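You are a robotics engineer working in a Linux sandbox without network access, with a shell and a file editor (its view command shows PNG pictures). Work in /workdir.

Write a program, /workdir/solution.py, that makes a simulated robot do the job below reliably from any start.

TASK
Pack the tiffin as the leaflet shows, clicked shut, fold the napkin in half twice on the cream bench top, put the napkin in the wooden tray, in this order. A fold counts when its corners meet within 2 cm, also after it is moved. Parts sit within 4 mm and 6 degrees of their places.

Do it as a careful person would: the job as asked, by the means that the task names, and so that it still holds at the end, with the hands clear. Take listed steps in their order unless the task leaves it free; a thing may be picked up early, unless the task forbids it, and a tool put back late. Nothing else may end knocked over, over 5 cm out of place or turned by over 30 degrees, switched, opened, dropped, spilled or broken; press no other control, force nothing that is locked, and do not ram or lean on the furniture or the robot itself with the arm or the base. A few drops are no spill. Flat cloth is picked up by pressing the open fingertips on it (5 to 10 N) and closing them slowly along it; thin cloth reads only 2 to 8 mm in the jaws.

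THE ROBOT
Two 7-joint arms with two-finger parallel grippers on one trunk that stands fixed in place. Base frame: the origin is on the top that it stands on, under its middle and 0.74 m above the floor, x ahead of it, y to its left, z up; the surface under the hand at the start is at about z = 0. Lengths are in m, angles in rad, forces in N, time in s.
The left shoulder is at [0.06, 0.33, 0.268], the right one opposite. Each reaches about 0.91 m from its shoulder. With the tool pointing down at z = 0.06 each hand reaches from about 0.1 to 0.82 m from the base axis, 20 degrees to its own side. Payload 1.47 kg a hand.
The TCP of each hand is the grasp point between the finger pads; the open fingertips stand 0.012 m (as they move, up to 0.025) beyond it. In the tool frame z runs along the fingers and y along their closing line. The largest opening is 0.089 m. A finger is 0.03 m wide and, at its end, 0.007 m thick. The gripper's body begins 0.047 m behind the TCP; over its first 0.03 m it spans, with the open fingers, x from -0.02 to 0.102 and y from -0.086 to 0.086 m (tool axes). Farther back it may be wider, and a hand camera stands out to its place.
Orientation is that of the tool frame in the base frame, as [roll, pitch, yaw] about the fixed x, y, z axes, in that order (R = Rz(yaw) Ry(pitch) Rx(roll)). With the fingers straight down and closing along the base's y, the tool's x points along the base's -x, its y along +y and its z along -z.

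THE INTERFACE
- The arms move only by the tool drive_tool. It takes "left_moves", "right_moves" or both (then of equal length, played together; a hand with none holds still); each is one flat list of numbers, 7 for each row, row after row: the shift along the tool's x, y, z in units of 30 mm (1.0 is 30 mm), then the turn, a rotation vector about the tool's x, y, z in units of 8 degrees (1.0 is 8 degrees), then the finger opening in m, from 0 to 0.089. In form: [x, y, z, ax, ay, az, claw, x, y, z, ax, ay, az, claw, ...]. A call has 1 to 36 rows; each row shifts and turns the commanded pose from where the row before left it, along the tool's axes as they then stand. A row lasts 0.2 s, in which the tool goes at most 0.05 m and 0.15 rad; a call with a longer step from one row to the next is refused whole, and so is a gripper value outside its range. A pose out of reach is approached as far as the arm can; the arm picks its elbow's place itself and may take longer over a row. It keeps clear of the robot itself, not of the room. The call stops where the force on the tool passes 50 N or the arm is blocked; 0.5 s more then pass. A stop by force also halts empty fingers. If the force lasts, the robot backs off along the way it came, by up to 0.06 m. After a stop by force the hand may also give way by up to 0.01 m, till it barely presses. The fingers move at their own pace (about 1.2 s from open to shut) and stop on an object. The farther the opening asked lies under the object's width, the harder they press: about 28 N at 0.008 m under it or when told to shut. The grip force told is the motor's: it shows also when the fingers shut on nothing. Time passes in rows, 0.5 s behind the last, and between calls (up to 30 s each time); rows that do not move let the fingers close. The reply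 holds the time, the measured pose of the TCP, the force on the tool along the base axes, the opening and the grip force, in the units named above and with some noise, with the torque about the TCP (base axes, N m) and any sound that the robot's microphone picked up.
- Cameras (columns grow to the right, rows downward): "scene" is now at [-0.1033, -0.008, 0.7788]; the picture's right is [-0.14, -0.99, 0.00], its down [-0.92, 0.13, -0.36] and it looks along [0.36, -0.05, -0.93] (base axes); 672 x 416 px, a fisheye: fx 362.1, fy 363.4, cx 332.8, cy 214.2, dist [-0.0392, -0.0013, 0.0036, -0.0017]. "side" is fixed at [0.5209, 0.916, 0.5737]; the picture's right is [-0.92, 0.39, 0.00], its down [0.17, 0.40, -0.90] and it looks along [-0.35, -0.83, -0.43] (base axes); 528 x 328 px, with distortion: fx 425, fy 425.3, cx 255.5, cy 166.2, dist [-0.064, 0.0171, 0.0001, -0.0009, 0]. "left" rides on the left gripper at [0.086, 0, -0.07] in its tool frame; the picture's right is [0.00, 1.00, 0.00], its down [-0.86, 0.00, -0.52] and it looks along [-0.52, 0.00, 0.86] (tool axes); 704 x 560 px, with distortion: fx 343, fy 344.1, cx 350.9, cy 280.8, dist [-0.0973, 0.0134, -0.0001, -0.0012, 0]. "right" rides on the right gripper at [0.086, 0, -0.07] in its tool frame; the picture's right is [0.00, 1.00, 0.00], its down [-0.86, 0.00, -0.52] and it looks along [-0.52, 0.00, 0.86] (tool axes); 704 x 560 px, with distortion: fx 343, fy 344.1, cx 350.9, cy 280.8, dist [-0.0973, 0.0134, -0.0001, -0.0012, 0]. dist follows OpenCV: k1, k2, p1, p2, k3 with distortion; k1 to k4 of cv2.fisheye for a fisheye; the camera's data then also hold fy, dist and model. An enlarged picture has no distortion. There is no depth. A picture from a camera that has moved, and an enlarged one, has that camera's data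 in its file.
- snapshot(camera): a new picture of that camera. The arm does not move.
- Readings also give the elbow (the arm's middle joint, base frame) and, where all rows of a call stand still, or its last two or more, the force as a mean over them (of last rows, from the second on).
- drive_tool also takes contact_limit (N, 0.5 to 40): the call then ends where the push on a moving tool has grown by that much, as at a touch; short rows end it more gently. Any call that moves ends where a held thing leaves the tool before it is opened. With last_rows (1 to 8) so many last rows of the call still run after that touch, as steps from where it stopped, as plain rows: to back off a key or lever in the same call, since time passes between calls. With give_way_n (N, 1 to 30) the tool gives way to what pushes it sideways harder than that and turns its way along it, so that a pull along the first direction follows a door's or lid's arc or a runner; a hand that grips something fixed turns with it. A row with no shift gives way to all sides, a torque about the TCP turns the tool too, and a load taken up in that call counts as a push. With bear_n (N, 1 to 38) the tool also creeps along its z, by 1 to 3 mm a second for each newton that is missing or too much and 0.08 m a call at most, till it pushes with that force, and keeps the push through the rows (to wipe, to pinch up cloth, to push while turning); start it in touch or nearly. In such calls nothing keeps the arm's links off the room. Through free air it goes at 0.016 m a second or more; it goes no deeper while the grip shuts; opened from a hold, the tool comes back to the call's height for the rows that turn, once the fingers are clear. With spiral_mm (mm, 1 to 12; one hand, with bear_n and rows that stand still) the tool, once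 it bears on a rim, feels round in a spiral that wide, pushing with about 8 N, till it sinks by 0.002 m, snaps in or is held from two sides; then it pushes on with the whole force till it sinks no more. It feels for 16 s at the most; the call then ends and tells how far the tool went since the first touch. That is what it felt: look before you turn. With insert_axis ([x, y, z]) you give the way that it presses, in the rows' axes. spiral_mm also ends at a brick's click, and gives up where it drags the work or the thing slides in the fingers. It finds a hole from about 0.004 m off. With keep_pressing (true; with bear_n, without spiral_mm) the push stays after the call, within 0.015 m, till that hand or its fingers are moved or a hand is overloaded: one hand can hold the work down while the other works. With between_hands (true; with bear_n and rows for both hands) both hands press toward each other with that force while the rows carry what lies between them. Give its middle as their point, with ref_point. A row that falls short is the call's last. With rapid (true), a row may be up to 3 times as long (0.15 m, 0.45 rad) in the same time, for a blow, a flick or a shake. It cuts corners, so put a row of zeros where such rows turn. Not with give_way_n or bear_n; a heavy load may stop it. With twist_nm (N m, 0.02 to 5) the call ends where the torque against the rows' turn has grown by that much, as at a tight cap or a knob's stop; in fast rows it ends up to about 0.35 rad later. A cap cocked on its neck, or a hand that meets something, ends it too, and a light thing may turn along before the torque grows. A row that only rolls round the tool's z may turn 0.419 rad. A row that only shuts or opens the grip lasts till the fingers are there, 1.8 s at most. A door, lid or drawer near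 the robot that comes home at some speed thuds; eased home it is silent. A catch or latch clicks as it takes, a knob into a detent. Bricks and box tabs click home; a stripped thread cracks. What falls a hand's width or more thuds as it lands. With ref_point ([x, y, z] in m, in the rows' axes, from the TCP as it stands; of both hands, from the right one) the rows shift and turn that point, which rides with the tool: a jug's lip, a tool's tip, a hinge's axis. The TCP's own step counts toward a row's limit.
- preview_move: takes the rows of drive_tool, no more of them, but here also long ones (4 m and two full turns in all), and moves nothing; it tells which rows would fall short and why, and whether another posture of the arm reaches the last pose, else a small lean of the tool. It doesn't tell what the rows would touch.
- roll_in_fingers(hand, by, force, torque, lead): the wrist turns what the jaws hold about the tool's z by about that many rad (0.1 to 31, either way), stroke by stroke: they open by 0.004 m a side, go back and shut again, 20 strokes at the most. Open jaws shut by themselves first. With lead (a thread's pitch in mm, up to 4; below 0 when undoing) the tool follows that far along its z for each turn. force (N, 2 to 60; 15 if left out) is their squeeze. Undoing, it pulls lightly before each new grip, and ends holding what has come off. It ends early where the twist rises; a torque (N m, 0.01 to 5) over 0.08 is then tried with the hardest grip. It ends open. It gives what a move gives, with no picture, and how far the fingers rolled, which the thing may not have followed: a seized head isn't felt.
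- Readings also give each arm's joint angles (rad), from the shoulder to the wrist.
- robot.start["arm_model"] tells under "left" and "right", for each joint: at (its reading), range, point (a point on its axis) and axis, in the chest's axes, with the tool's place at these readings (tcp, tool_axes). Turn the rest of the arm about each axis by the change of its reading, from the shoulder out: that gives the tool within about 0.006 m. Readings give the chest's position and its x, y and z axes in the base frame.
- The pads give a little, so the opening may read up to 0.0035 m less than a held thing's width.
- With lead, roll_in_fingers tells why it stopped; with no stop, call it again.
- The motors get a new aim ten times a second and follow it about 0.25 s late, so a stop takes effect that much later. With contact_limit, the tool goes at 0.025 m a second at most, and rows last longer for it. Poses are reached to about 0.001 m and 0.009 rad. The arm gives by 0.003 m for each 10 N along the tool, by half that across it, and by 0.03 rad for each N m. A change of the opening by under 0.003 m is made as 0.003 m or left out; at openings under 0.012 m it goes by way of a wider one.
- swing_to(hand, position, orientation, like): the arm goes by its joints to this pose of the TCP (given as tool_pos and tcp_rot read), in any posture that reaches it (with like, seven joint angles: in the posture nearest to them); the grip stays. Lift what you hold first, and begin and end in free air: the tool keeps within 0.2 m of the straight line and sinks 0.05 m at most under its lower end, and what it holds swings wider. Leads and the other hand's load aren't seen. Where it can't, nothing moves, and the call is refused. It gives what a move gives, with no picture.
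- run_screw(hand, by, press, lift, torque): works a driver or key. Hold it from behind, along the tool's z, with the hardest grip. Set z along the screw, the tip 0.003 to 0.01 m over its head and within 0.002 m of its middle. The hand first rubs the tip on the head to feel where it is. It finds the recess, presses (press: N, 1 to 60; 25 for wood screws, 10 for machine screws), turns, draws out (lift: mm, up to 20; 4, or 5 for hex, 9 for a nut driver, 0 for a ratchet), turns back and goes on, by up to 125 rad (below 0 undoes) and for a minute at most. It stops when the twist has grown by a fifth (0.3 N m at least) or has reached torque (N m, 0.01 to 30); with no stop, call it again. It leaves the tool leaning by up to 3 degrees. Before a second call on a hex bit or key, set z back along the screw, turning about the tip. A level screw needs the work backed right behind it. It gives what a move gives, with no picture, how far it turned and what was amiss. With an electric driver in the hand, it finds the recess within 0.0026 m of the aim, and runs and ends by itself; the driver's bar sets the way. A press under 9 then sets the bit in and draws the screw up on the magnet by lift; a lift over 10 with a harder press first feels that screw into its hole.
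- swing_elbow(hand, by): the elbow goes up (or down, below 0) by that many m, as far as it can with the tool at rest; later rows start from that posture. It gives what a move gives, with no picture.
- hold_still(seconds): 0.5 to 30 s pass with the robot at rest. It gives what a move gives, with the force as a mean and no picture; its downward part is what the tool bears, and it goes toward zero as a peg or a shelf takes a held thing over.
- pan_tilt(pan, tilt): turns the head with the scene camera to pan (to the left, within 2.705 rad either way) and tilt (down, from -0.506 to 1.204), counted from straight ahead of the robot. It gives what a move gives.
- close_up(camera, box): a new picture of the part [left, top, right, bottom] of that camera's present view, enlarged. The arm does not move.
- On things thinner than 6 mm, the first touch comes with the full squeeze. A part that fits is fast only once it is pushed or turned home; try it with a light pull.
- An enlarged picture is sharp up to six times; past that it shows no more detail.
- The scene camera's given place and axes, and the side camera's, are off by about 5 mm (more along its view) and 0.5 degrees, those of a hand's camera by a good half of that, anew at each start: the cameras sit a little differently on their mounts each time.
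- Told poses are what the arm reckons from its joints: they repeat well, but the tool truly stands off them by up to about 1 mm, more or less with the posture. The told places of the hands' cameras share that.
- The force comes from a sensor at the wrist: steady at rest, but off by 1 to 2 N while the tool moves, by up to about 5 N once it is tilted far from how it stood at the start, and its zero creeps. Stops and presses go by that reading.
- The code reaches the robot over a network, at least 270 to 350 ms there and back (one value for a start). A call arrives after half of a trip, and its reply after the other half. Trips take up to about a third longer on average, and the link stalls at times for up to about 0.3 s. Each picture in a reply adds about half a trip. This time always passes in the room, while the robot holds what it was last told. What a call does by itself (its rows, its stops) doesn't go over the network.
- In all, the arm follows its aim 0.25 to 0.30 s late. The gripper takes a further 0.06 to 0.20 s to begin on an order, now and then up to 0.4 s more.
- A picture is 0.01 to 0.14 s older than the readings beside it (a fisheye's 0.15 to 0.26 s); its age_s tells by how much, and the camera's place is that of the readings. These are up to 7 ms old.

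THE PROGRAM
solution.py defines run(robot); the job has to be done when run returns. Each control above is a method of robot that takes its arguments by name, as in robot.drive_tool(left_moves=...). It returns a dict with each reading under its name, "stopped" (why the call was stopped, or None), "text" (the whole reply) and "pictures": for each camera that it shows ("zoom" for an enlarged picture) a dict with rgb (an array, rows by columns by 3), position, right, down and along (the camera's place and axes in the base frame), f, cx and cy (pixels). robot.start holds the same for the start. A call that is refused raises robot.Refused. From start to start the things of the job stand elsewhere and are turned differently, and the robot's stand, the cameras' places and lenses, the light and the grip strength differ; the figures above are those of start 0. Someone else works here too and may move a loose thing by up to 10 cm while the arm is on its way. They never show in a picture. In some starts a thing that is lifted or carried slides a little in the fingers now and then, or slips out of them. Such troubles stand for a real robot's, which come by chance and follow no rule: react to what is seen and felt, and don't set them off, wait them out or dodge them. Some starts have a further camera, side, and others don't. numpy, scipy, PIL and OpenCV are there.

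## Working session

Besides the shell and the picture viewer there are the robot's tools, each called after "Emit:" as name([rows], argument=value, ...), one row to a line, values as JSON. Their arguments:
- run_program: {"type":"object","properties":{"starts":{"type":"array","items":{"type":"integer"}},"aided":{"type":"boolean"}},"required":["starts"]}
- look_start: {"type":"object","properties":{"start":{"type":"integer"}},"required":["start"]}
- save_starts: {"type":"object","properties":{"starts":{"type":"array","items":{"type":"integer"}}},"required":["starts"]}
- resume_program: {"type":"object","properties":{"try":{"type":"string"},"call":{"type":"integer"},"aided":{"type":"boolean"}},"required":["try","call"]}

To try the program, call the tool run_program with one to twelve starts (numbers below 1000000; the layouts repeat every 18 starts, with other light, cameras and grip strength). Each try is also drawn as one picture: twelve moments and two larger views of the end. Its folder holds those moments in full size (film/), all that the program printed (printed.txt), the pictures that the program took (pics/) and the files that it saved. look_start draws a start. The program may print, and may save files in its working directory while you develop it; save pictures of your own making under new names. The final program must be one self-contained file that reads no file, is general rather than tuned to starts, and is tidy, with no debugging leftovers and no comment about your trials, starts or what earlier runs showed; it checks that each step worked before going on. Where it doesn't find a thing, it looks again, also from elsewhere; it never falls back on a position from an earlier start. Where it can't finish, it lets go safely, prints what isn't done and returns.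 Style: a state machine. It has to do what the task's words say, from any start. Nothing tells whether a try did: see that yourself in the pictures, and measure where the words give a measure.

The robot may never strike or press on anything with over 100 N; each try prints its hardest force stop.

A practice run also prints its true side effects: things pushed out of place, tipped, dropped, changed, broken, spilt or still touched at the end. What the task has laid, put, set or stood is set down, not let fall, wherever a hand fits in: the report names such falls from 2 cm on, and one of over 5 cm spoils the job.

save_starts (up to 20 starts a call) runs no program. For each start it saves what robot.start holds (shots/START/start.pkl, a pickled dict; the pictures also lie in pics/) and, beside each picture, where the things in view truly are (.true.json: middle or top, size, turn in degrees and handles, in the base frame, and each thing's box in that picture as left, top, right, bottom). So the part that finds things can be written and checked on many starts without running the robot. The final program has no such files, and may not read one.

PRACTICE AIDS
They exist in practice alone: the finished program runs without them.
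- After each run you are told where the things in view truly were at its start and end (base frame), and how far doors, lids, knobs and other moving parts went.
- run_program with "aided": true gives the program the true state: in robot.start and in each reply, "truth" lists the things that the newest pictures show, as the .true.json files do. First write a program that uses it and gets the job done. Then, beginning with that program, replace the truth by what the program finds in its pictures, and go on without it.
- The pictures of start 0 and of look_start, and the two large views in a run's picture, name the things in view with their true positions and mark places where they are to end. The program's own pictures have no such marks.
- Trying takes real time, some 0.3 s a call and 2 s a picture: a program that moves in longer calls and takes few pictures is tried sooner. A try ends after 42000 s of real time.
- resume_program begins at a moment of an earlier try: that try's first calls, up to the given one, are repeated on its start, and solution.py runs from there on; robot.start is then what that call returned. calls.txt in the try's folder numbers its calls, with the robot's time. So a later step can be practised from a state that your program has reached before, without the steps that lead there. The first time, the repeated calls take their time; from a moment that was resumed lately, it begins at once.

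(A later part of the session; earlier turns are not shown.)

View /workdir/v/scenes0.png

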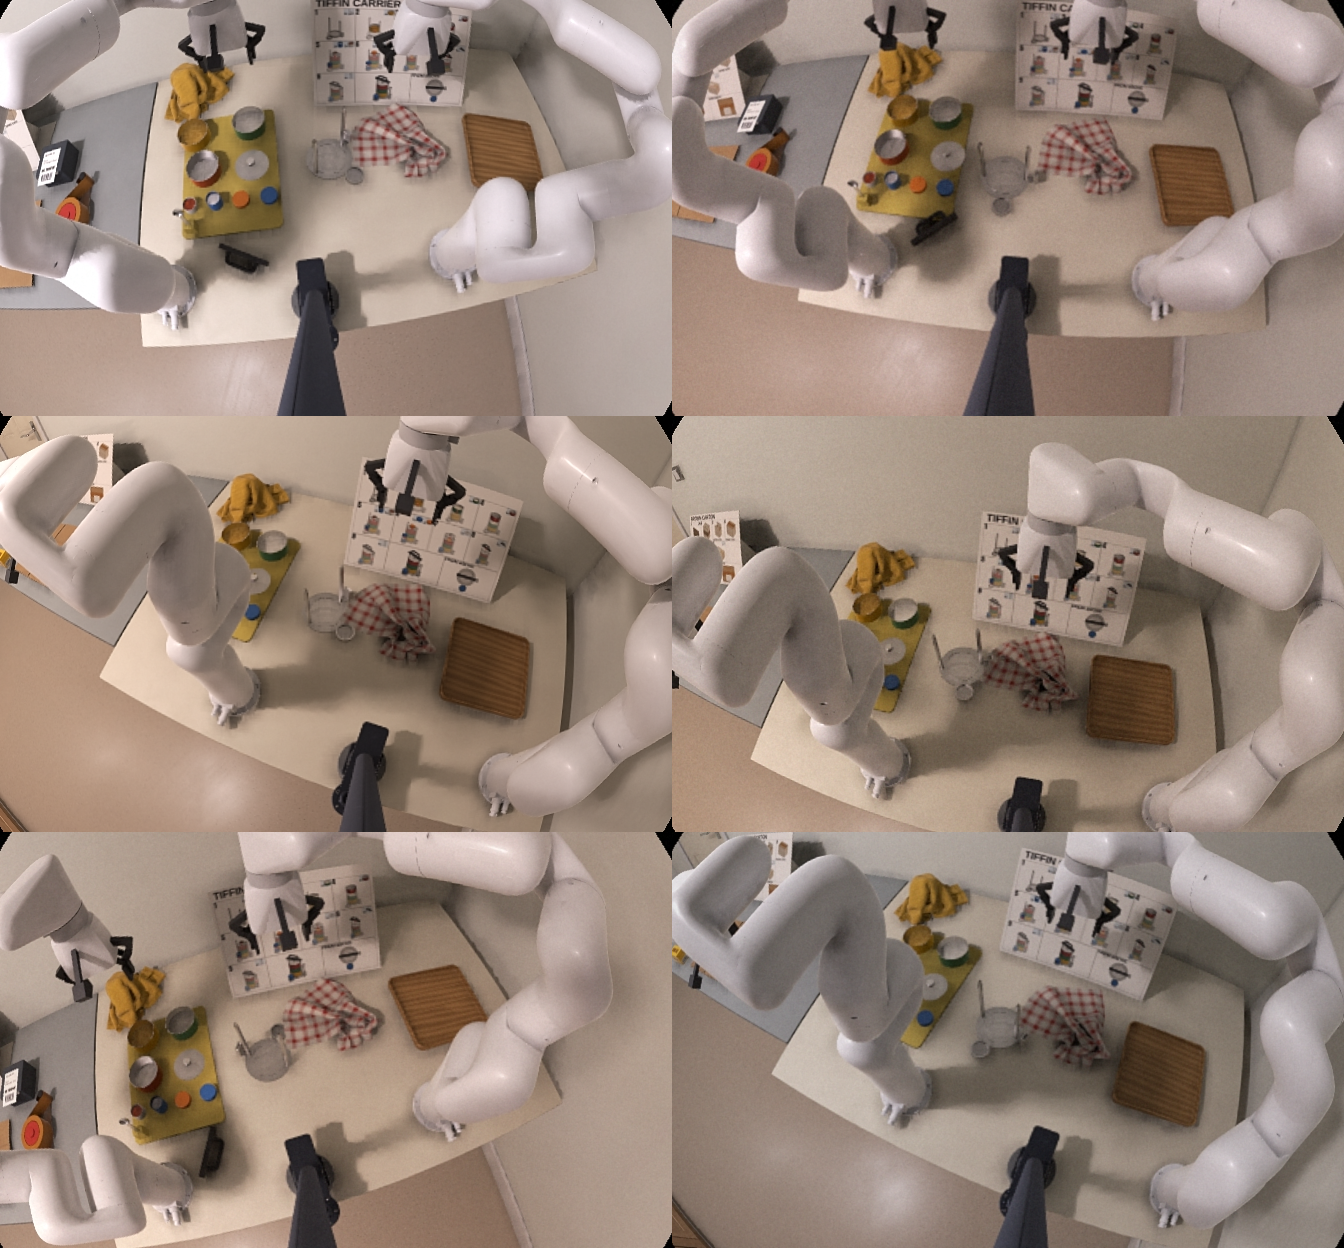

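View /workdir/v/scenes1.png

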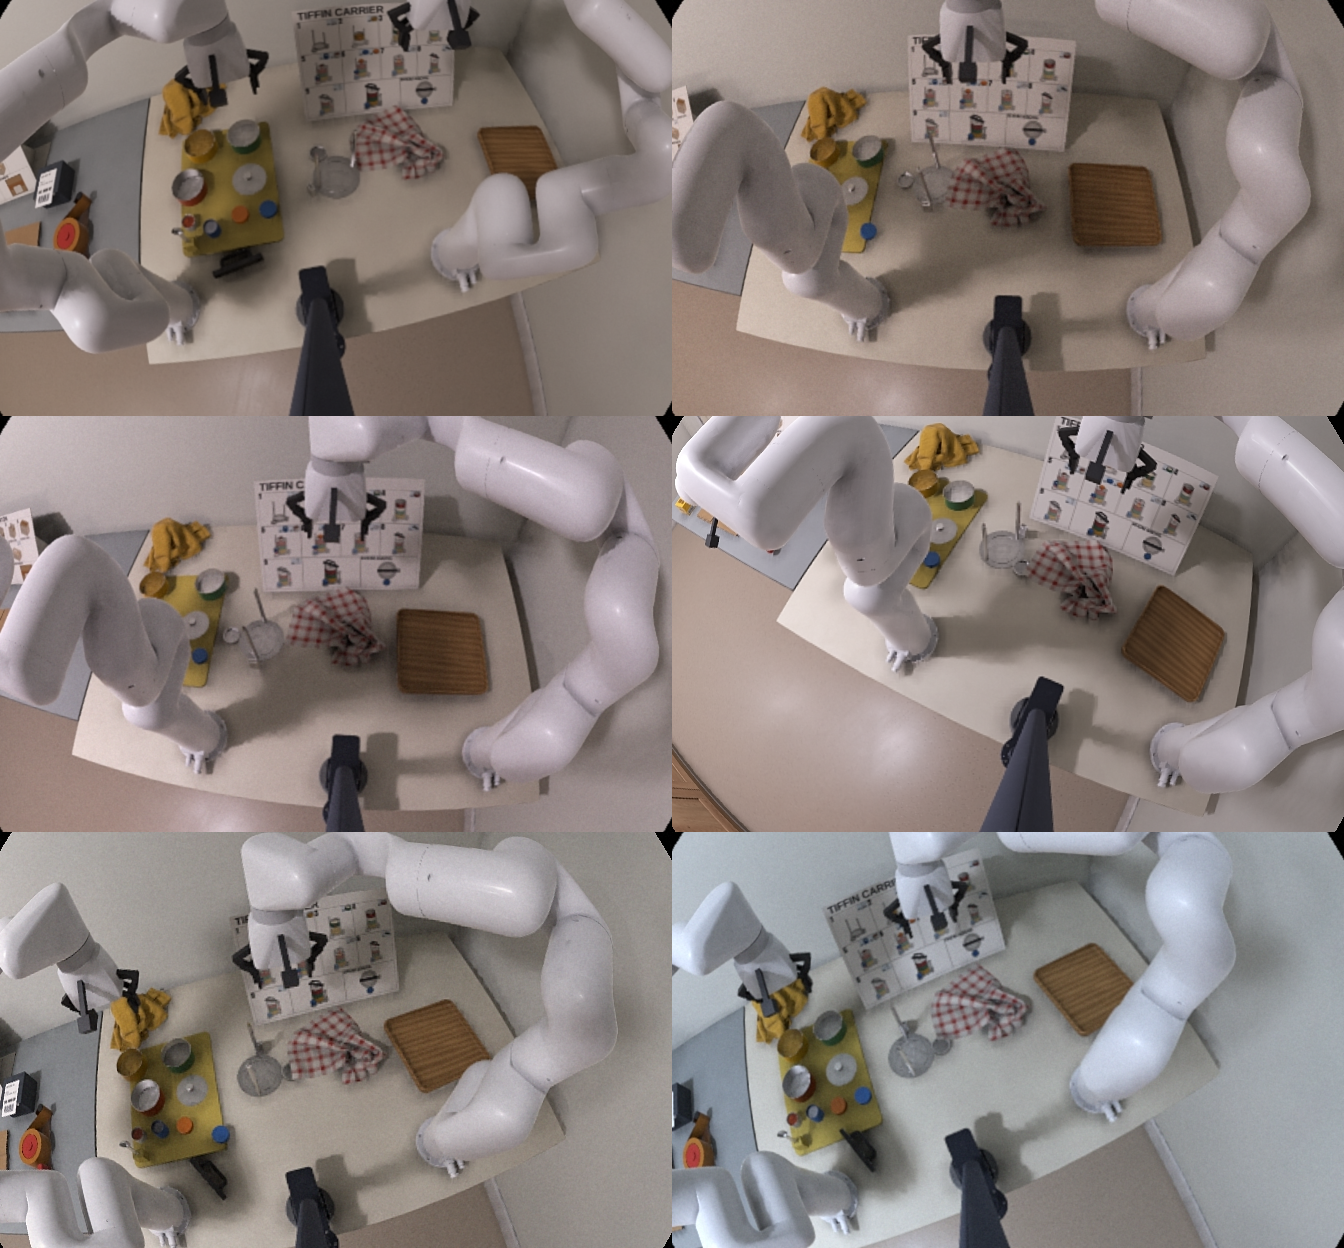

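View /workdir/v/scenes2.png

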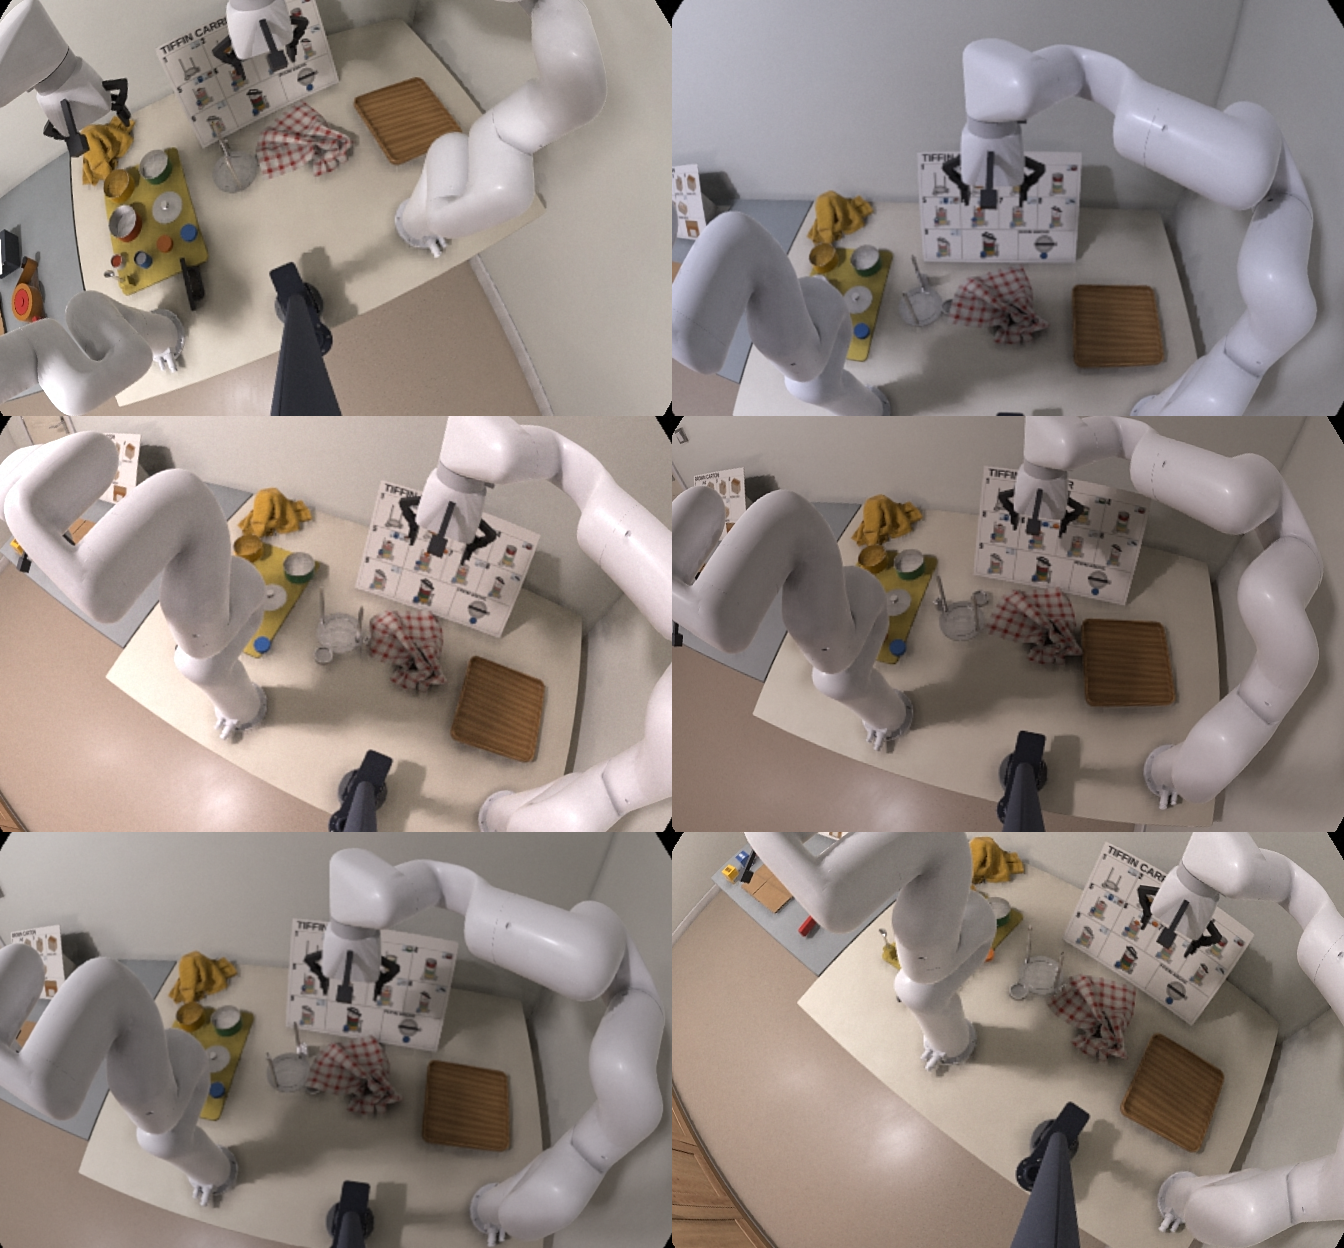

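```bash
cd /workdir; mkdir -p dev; cat > dev/base0.py <<'EOF'
import numpy as np, cv2, json, pickle
from scipy.spatial.transform import Rotation as Rot

def rz(a): return Rot.from_euler('z', a).as_matrix()
DOWN = np.diag([-1.0, 1.0, -1.0])
def down(yaw=0.0, pitch=0.0):
    return rz(yaw) @ DOWN @ Rot.from_euler('y', pitch).as_matrix()

class Bot:
    def __init__(s, robot):
        s.r = robot; s.last = robot.start
        s.grip = {h: min(0.089, robot.start[h+'_grip_width']) for h in ('left','right')}
    def pose(s, h):
        return np.array(s.last[h+'_tool_pos']), Rot.from_euler('xyz', s.last[h+'_tcp_rot']).as_matrix()
    def rows(s, p0, R0, p1, R1, g, step=0.045, turn=0.14):
        rv = Rot.from_matrix(R0.T @ R1).as_rotvec()
        n = max(1, int(np.ceil(max(np.linalg.norm(p1-p0)/step, np.linalg.norm(rv)/turn))))
        out = []; R = R0
        for i in range(n):
            out.append(list(R.T @ (p1-p0)/n/0.03) + list(rv/n/np.radians(8)) + [g])
            R = R @ Rot.from_rotvec(rv/n).as_matrix()
        return out
    def move(s, h, p=None, R=None, g=None, step=0.045, turn=0.14, **kw):
        p0, R0 = s.pose(h)
        p = p0 if p is None else np.array(p, float); R = R0 if R is None else R
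        if g is not None: s.grip[h] = g
        rows = s.rows(p0, R0, p, R, s.grip[h], step, turn)
        for i in range(0, len(rows), 36):
            s.last = s.r.drive_tool(**{h+'_moves': [float(x) for r in rows[i:i+36] for x in r]}, **kw)
        p1, R1 = s.pose(h)
        print(h, 'to', np.round(p,4), 'at', p1, 'rot err %.3f' % np.linalg.norm(Rot.from_matrix(R1.T@R).as_rotvec()), 'F', s.last[h+'_force'], 'w', s.last[h+'_grip_width'], s.last['stopped'], list(s.last['pictures']))
        return s.last
EOF
cat dev/base0.py > solution.py; cat >> solution.py <<'EOF'

def run(robot):
    b = Bot(robot)
    r = b.move('right', [0.3,-0.6,0.3])
    print(r['text'])
    print(r.keys())
    r = robot.pan_tilt(pan=-0.38, tilt=0.8)
    print(r['text'])
    r = robot.snapshot(camera='scene')
    print(r['text'])
    r = robot.close_up(camera='scene', box=[230,120,440,290])
    print(r['text'], {k:(v if k!='rgb' else v.shape) for k,v in r['pictures']['zoom'].items()})
    b.move('right', [0.36,-0.278,0.30], down(0, -np.radians(25)))
    robot.snapshot(camera='right')
    for x in range(3):
        for y in range(3):
            robot.close_up(camera='right', box=[100+x*150,40+y*130,100+x*150+200,40+y*130+170])
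EOF
```

```text
(no output)
```

Emit:
run_program(starts=[0], aided=true)

```text
start 0: the program ran to its end; ended at 15 s after 15 calls; force stops 0; side effects: none; picture: runs/002_start0/film.png
truly, at the start (base frame, m): tiffin carrier middle [0.337, -0.1, 0.077], turned -47.0 degrees; yellow tin middle [0.459, 0.267, 0.029], turned -85.0 degrees; green tin middle [0.467, 0.115, 0.029], turned -90.0 degrees; red tin middle [0.35, 0.235, 0.029], turned -90.0 degrees; pickle pot middle [0.26, 0.272, 0.022], turned -90.0 degrees; steel cover middle [0.35, 0.115, 0.022], turned -90.0 degrees; tiffin spoon middle [0.209, 0.27, 0.066], turned -90.0 degrees; salt pot middle [0.26, 0.208, 0.027], turned -90.0 degrees; pickle lid middle [0.26, 0.145, 0.016], turned 90.0 degrees; carrying handle middle [0.113, 0.155, 0.007], turned -118.0 degrees; salt lid middle [0.26, 0.077, 0.016], turned 90.0 degrees; napkin middle [0.356, -0.279, 0.014], its own corners [[0.338, -0.331, 0.001], [0.257, -0.278, 0.03], [0.316, -0.133, 0.001], [0.498, -0.3, 0.0]], 40% lying open; cream bench top top [0.332, -0.175, 0.0], turned 90.0 degrees; napkin tray top [0.311, -0.555, 0.005], turned -101.0 degrees; leaflet middle [0.589, -0.278, 0.133], turned -95.0 degrees; yellow chopping board middle [0.352, 0.175, 0.023], turned -90.0 degrees
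truly, at the end (base frame, m): tiffin carrier middle [0.337, -0.1, 0.077], turned -47.0 degrees; yellow tin middle [0.459, 0.267, 0.029], turned -85.0 degrees; green tin middle [0.467, 0.115, 0.029], turned -90.0 degrees; red tin middle [0.35, 0.235, 0.029], turned -90.0 degrees; pickle pot middle [0.26, 0.272, 0.022], turned -90.0 degrees; steel cover middle [0.35, 0.115, 0.022], turned -90.0 degrees; tiffin spoon middle [0.209, 0.27, 0.066], turned -90.0 degrees; salt pot middle [0.26, 0.208, 0.027], turned -90.0 degrees; pickle lid middle [0.26, 0.145, 0.016], turned 90.0 degrees; carrying handle middle [0.113, 0.155, 0.007], turned -118.0 degrees; salt lid middle [0.26, 0.077, 0.016], turned 90.0 degrees; napkin middle [0.356, -0.279, 0.014], its own corners [[0.338, -0.331, 0.001], [0.257, -0.278, 0.03], [0.316, -0.133, 0.001], [0.498, -0.3, 0.0]], 40% lying open; cream bench top top [0.332, -0.175, 0.0], turned 90.0 degrees; napkin tray top [0.311, -0.555, 0.005], turned -101.0 degrees; yellow chopping board middle [0.352, 0.175, 0.023], turned -90.0 degrees; leaflet middle [0.589, -0.278, 0.133], turned -95.0 degrees
[ 0.3 -0.6  0.3] at [ 0.3006 -0.5996  0.3   ] rot err 0.001 F [0.5, 0.2, 0.1] w 0.0889 None []
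time_s: 3.3
left_tool_pos: [0.4481, 0.1164, 0.2819]
left_tcp_rot: [-3.141, 0.0, -3.14]
left_force: [-0.1, 0.2, -0.1]
left_torque: [-0.04, -0.02, 0.0]
left_grip_width: 0.0889
left_grasp_force: 0.0
left_joint angles: [0.475, -0.119, 0.028, 2.016, 0.003, 1.244, -2.639]
left_elbow: [0.0749, 0.3211, 0.5649]
right_tool_pos: [0.3006, -0.5996, 0.3]
right_tcp_rot: [-3.14, 0.0, 3.142]
right_force: [0.5, 0.2, 0.1]
right_torque: [-0.03, 0.07, -0.01]
right_grip_width: 0.0889
right_grasp_force: 0.0
right_joint angles: [0.915, -1.33, -0.89, 2.117, -0.969, 1.981, -3.04]
right_elbow: [-0.0772, -0.5741, 0.3699]
right joints allow a turn about the tool's z of: [6.283, -0.349]
chest position: [-0.0002, -0.0003, 0.2681]
chest axes: [[1.0, 0.0, 0.0], [0.0, 1.0, 0.0], [0.0, 0.0, 1.0]]
head pan, tilt: [-0.14, 1.201]
dict_keys(['stopped', 'text', 'time_s', 'left_tool_pos', 'left_tcp_rot', 'left_force', 'left_torque', 'left_grip_width', 'left_grasp_force', 'left_joint angles', 'left_elbow', 'right_tool_pos', 'right_tcp_rot', 'right_force', 'right_torque', 'right_grip_width', 'right_grasp_force', 'right_joint angles', 'right_elbow', "right joints allow a turn about the tool's z of", 'chest position', 'chest axes', 'head pan, tilt', 'truth', 'pictures'])
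time_s: 5.1
left_tool_pos: [0.4481, 0.1164, 0.2819]
left_tcp_rot: [-3.141, 0.0, -3.14]
left_force: [-0.2, 0.0, 0.0]
left_torque: [0.0, -0.03, 0.0]
left_grip_width: 0.0889
left_grasp_force: 0.1
left_joint angles: [0.475, -0.119, 0.028, 2.016, 0.003, 1.244, -2.639]
left_elbow: [0.0749, 0.3211, 0.5649]
right_tool_pos: [0.3005, -0.5996, 0.3]
right_tcp_rot: [-3.14, 0.0, 3.142]
right_force: [0.3, 0.2, 0.0]
right_torque: [-0.04, 0.05, 0.0]
right_grip_width: 0.0889
right_grasp_force: 0.0
right_joint angles: [0.913, -1.33, -0.89, 2.117, -0.969, 1.981, -3.04]
right_elbow: [-0.0772, -0.5741, 0.3699]
chest position: [-0.0002, -0.0003, 0.2681]
chest axes: [[1.0, 0.0, 0.0], [0.0, 1.0, 0.0], [0.0, 0.0, 1.0]]
head pan, tilt: [-0.38, 0.799]
taken
3.02 times; it has an f, cx and cy of its own {'position': array([-0.0828, -0.0309,  0.8073]), 'right': array([-0.3714, -0.9285,  0.    ]), 'down': array([-0.6656,  0.2662, -0.6972]), 'along': array([ 0.6474, -0.2589, -0.7168]), 'f': 1092.3, 'cx': 328.3, 'cy': 366.4, 'age_s': 0.219, 'rgb': (672, 672, 3)}
right to [ 0.36  -0.278  0.3  ] at [ 0.3595 -0.2794  0.2997] rot err 0.003 F [-0.4, 0.2, -0.2] w 0.0889 None []
```

```bash
cd /workdir; ls runs runs/002_start0 runs/002_start0/pics runs/002_start0/film; cat runs/002_start0/calls.txt
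```

```text
runs:
002_start0

runs/002_start0:
calls.txt
film
film.png
pics
printed.txt
solution.py

runs/002_start0/film:
00_0s.png
01_0s.png
02_5s.png
03_5s.png
04_5s.png
05_6s.png
06_6s.png
07_11s.png
08_11s.png
09_11s.png
10_15s.png
11_15s.png

runs/002_start0/pics:
000_left.json
000_left.png
000_right.json
000_right.png
000_scene.json
000_scene.png
000_side.json
000_side.png
004_scene.json
004_scene.png
005_zoom.json
005_zoom.png
007_right.json
007_right.png
008_zoom.json
008_zoom.png
009_zoom.json
009_zoom.png
011_zoom.json
011_zoom.png
012_zoom.json
012_zoom.png
013_zoom.json
013_zoom.png
014_zoom.json
014_zoom.png
015_zoom.json
015_zoom.png
016_zoom.json
016_zoom.png
017_zoom.json
017_zoom.png
1 3.3 s drive_tool
2 5.1 s pan_tilt
3 5.5 s snapshot
4 6.0 s close_up
5 9.4 s drive_tool
6 9.7 s snapshot
7 10.3 s close_up
8 10.8 s close_up
9 11.3 s close_up
10 11.8 s close_up
11 12.3 s close_up
12 12.8 s close_up
13 13.3 s close_up
14 13.8 s close_up
15 14.4 s close_up
```

View /workdir/runs/002_start0/pics/005_zoom.png

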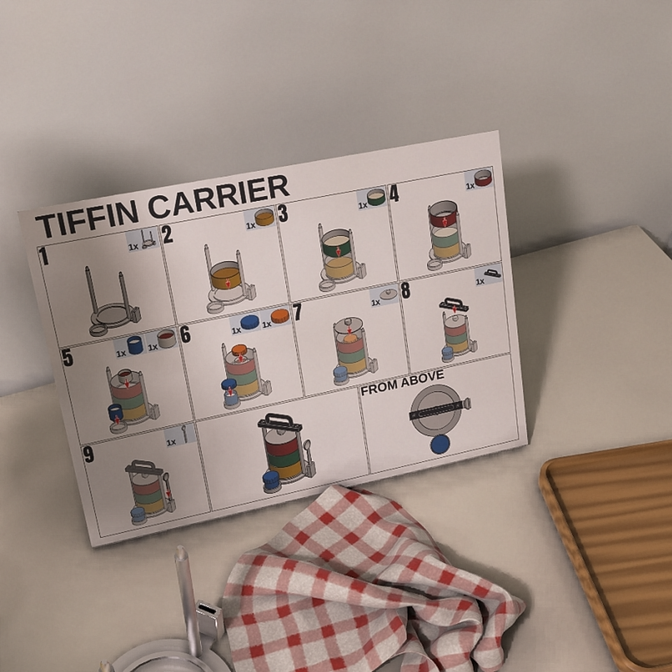

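View /workdir/runs/002_start0/pics/007_right.png

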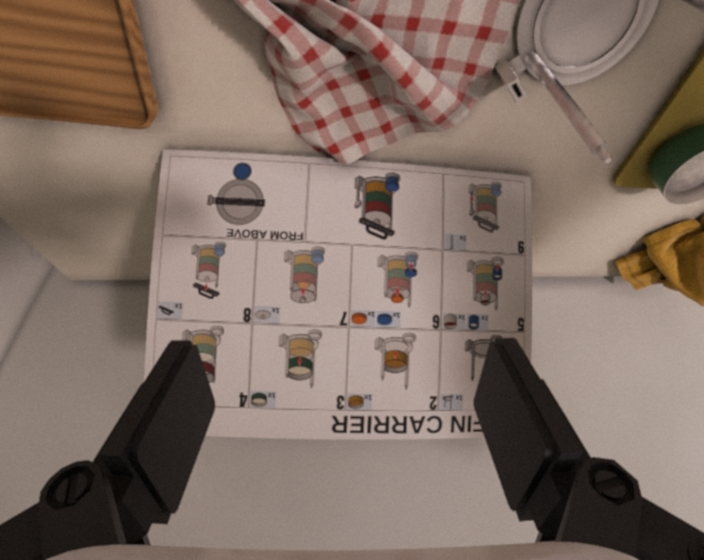

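```bash
cd /workdir; cat dev/base0.py > solution.py; cat >> solution.py <<'EOF'

def proj(c, P):
    d = np.array(P)-c['position']
    return np.array([c['cx']+c['f']*(d@c['right'])/(d@c['along']), c['cy']+c['f']*(d@c['down'])/(d@c['along'])])
def zoom(robot, cam, c, P, half):
    u,v = proj(c,P)
    try: return robot.close_up(camera=cam, box=[int(u-half),int(v-half),int(u+half),int(v+half)])
    except Exception as e: print('refused', e)

def run(robot):
    b = Bot(robot)
    b.move('right', [0.43,-0.278,0.27], down(0, -np.radians(15)))
    c = robot.snapshot(camera='right')['pictures']['right']
    T = {t['name']:t for t in robot.start['truth']} if isinstance(robot.start['truth'], list) else robot.start['truth']
    print(T)
    for y in (-0.14,-0.278,-0.42):
        zoom(robot,'right',c,[0.505,y,0.04],70)
    for y in (-0.13,-0.23,-0.33,-0.43):
        zoom(robot,'right',c,[0.555,y,0.115],65)
    b.move('right', [0.3,-0.45,0.3], down(0))
    # parts
    for nm,p,P,half in (('car',[0.337,-0.1,0.2],[0.337,-0.1,0.03],130),('board',[0.27,0.2,0.2],[0.24,0.24,0.03],130),('hdl',[0.16,0.15,0.2],[0.113,0.155,0.01],130)):
        b.move('left', p, down(0))
        c = robot.snapshot(camera='left')['pictures']['left']
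        zoom(robot,'left',c,P,half)
    c = robot.snapshot(camera='side')['pictures']['side']
    for P in ([0.337,-0.1,0.07],[0.23,0.26,0.05],[0.113,0.155,0.01],[0.4,0.2,0.03]):
        zoom(robot,'side',c,P,45)
EOF
```

```text
(no output)
```

Emit:
run_program(starts=[0], aided=true)

```text
start 0: the program ran to its end; ended at 19 s after 24 calls; force stops 0; side effects: none; picture: runs/003_start0/film.png
truly, at the start (base frame, m): tiffin carrier middle [0.337, -0.1, 0.077], turned -47.0 degrees; yellow tin middle [0.459, 0.267, 0.029], turned -85.0 degrees; green tin middle [0.467, 0.115, 0.029], turned -90.0 degrees; red tin middle [0.35, 0.235, 0.029], turned -90.0 degrees; pickle pot middle [0.26, 0.272, 0.022], turned -90.0 degrees; steel cover middle [0.35, 0.115, 0.022], turned -90.0 degrees; tiffin spoon middle [0.209, 0.27, 0.066], turned -90.0 degrees; salt pot middle [0.26, 0.208, 0.027], turned -90.0 degrees; pickle lid middle [0.26, 0.145, 0.016], turned 90.0 degrees; carrying handle middle [0.113, 0.155, 0.007], turned -118.0 degrees; salt lid middle [0.26, 0.077, 0.016], turned 90.0 degrees; napkin middle [0.356, -0.279, 0.014], its own corners [[0.338, -0.331, 0.001], [0.257, -0.278, 0.03], [0.316, -0.133, 0.001], [0.498, -0.3, 0.0]], 40% lying open; cream bench top top [0.332, -0.175, 0.0], turned 90.0 degrees; napkin tray top [0.311, -0.555, 0.005], turned -101.0 degrees; leaflet middle [0.589, -0.278, 0.133], turned -95.0 degrees; yellow chopping board middle [0.352, 0.175, 0.023], turned -90.0 degrees
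truly, at the end (base frame, m): tiffin carrier middle [0.337, -0.1, 0.077], turned -47.0 degrees; yellow tin middle [0.459, 0.267, 0.029], turned -85.0 degrees; green tin middle [0.467, 0.115, 0.029], turned -90.0 degrees; red tin middle [0.35, 0.235, 0.029], turned -90.0 degrees; pickle pot middle [0.26, 0.272, 0.022], turned -90.0 degrees; steel cover middle [0.35, 0.115, 0.022], turned -90.0 degrees; tiffin spoon middle [0.209, 0.27, 0.066], turned -90.0 degrees; salt pot middle [0.26, 0.208, 0.027], turned -90.0 degrees; pickle lid middle [0.26, 0.145, 0.016], turned 90.0 degrees; carrying handle middle [0.113, 0.155, 0.007], turned -118.0 degrees; salt lid middle [0.26, 0.077, 0.016], turned 90.0 degrees; napkin middle [0.356, -0.279, 0.014], its own corners [[0.338, -0.331, 0.001], [0.257, -0.278, 0.03], [0.316, -0.133, 0.001], [0.498, -0.3, 0.0]], 40% lying open; cream bench top top [0.332, -0.175, 0.0], turned 90.0 degrees; napkin tray top [0.311, -0.555, 0.005], turned -101.0 degrees; yellow chopping board middle [0.352, 0.175, 0.023], turned -90.0 degrees; wooden tray middle [0.311, -0.555, 0.011], turned -101.0 degrees
', 'centre': [0.35, 0.235, 0.029], 'size': [0.087, 0.087, 0.04], 'yaw': -90.0, 'tilt': 0, 'foot_top_z': [0.009, 0.049]}, 'pickle pot': {'name': 'pickle pot', 'centre': [0.26, 0.272, 0.022], 'size': [0.036, 0.036, 0.025], 'yaw': -90.0, 'tilt': 0, 'foot_top_z': [0.009, 0.034]}, 'steel cover': {'name': 'steel cover', 'centre': [0.35, 0.115, 0.022], 'size': [0.086, 0.086, 0.026], 'yaw': -90.0, 'tilt': 0, 'foot_top_z': [0.009, 0.035]}, 'tiffin spoon': {'name': 'tiffin spoon', 'centre': [0.209, 0.27, 0.066], 'size': [0.027, 0.01, 0.107], 'yaw': -90.0, 'tilt': 2, 'foot_top_z': [0.013, 0.12]}, 'salt pot': {'name': 'salt pot', 'centre': [0.26, 0.208,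 0.027], 'size': [0.036, 0.036, 0.036], 'yaw': -90.0, 'tilt': 0, 'foot_top_z': [0.009, 0.045]}, 'pickle lid': {'name': 'pickle lid', 'centre': [0.26, 0.145, 0.016], 'size': [0.042, 0.042, 0.013], 'yaw': 90.0, 'tilt': 0, 'foot_top_z': [0.009, 0.022]}, 'carrying handle': {'name': 'carrying handle', 'centre': [0.113, 0.155, 0.007], 'size': [0.122, 0.018, 0.043], 'yaw': -118.0, 'tilt': 99, 'foot_top_z': [-0.005, 0.02]}, 'salt lid': {'name': 'salt lid', 'centre': [0.26, 0.077, 0.016], 'size': [0.042, 0.042, 0.013], 'yaw': 90.0, 'tilt': 0, 'foot_top_z': [0.009, 0.022]}, 'napkin': {'name': 'napkin', 'centre': [0.356, -0.279, 0.014], 'corners': [[0.316, -0.133, 0.001], [0.316, -0.388, 0.006], [0.498, -0.3, 0.0], [0.415, -0.148, 0.003]], 'top_z': 0.049, 'own_corners': [[0.338, -0.331, 0.001], [0.257, -0.278, 0.03], [0.316, -0.133, 0.001], [0.498, -0.3, 0.0]], 'lies_open': 0.4}, 'cream bench top': {'name': 'cream bench top', 'top': [0.332, -0.175, 0.0], 'size': [1.18, 0.78], 'yaw': 90.0}, 'napkin tray': {'name': 'napkin tray', 'top': [0.311, -0.555, 0.005], 'size': [0.216, 0.216], 'yaw': -101.0}, 'leaflet': {'name': 'leaflet', 'centre': [0.589, -0.278, 0.133], 'size': [0.42, 0.193, 0.265], 'yaw': -95.0, 'tilt': 0, 'foot_top_z': [0.0, 0.266]}, 'yellow chopping board': {'name': 'yellow chopping board', 'centre': [0.352, 0.175, 0.023], 'size': [0.25, 0.34, 0.045], 'yaw': -90.0, 'tilt': 0, 'foot_top_z': [0.0, 0.045]}}
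right to [ 0.3  -0.45  0.3 ] at [ 0.2989 -0.4496  0.3009] rot err 0.004 F [0.5, 0.4, 0.1] w 0.0889 None []
left to [ 0.337 -0.1    0.2  ] at [ 0.3366 -0.1003  0.2003] rot err 0.003 F [-0.4, -0.4, 0.2] w 0.0889 None []
left to [0.27 0.2  0.2 ] at [0.2723 0.2002 0.1998] rot err 0.002 F [-0.2, -0.2, -0.2] w 0.0889 None []
left to [0.16 0.15 0.2 ] at [0.1592 0.1511 0.2   ] rot err 0.005 F [-0.3, -0.1, 0.0] w 0.0889 None []
```

```bash
cd /workdir; cat > dev/mont.py <<'EOF'
import sys,cv2,numpy as np,glob
# usage: mont.py out cols size [rot] files...
out=sys.argv[1]; cols=int(sys.argv[2]); size=int(sys.argv[3]); fs=sys.argv[4:]
rot=False
if fs[0]=='rot': rot=True; fs=fs[1:]
ims=[]
for f in fs:
    i=cv2.imread(f)
    if rot: i=i[::-1,::-1].copy()
    k=size/max(i.shape[:2]); i=cv2.resize(i,None,fx=k,fy=k,interpolation=cv2.INTER_AREA if k<1 else cv2.INTER_CUBIC)
    cv2.putText(i,f.split('/')[-1][:-4],(3,14),0,0.5,(0,255,0),1)
    ims.append(i)
H=max(i.shape[0] for i in ims); W=max(i.shape[1] for i in ims)
ims=[cv2.copyMakeBorder(i,0,H-i.shape[0],0,W-i.shape[1],0) for i in ims]
while len(ims)%cols: ims.append(np.zeros_like(ims[0]))
cv2.imwrite(out,np.vstack([np.hstack(ims[r:r+cols]) for r in range(0,len(ims),cols)]))
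EOF
ls runs/003_start0/pics | grep png | tr '\n' ' '; cd runs/003_start0/pics; Z=($(ls *zoom.png)); python3 ../../../dev/mont.py /workdir/v/a.png 3 520 rot ${Z[3]} ${Z[4]} ${Z[5]} ${Z[6]} ${Z[0]} ${Z[1]}; python3 ../../../dev/mont.py /workdir/v/b.png 2 700 ${Z[2]} ${Z[7]} ${Z[8]} ${Z[9]};  python3 ../../../dev/mont.py /workdir/v/c.png 2 528 ${Z[10]} ${Z[11]} ${Z[12]} ${Z[13]}
```

```text
000_left.png 000_right.png 000_scene.png 000_side.png 002_right.png 003_zoom.png 004_zoom.png 005_zoom.png 006_zoom.png 007_zoom.png 008_zoom.png 009_zoom.png 013_left.png 014_zoom.png 017_left.png 018_zoom.png 020_left.png 021_zoom.png 022_side.png 023_zoom.png 024_zoom.png 025_zoom.png 027_zoom.png 
```

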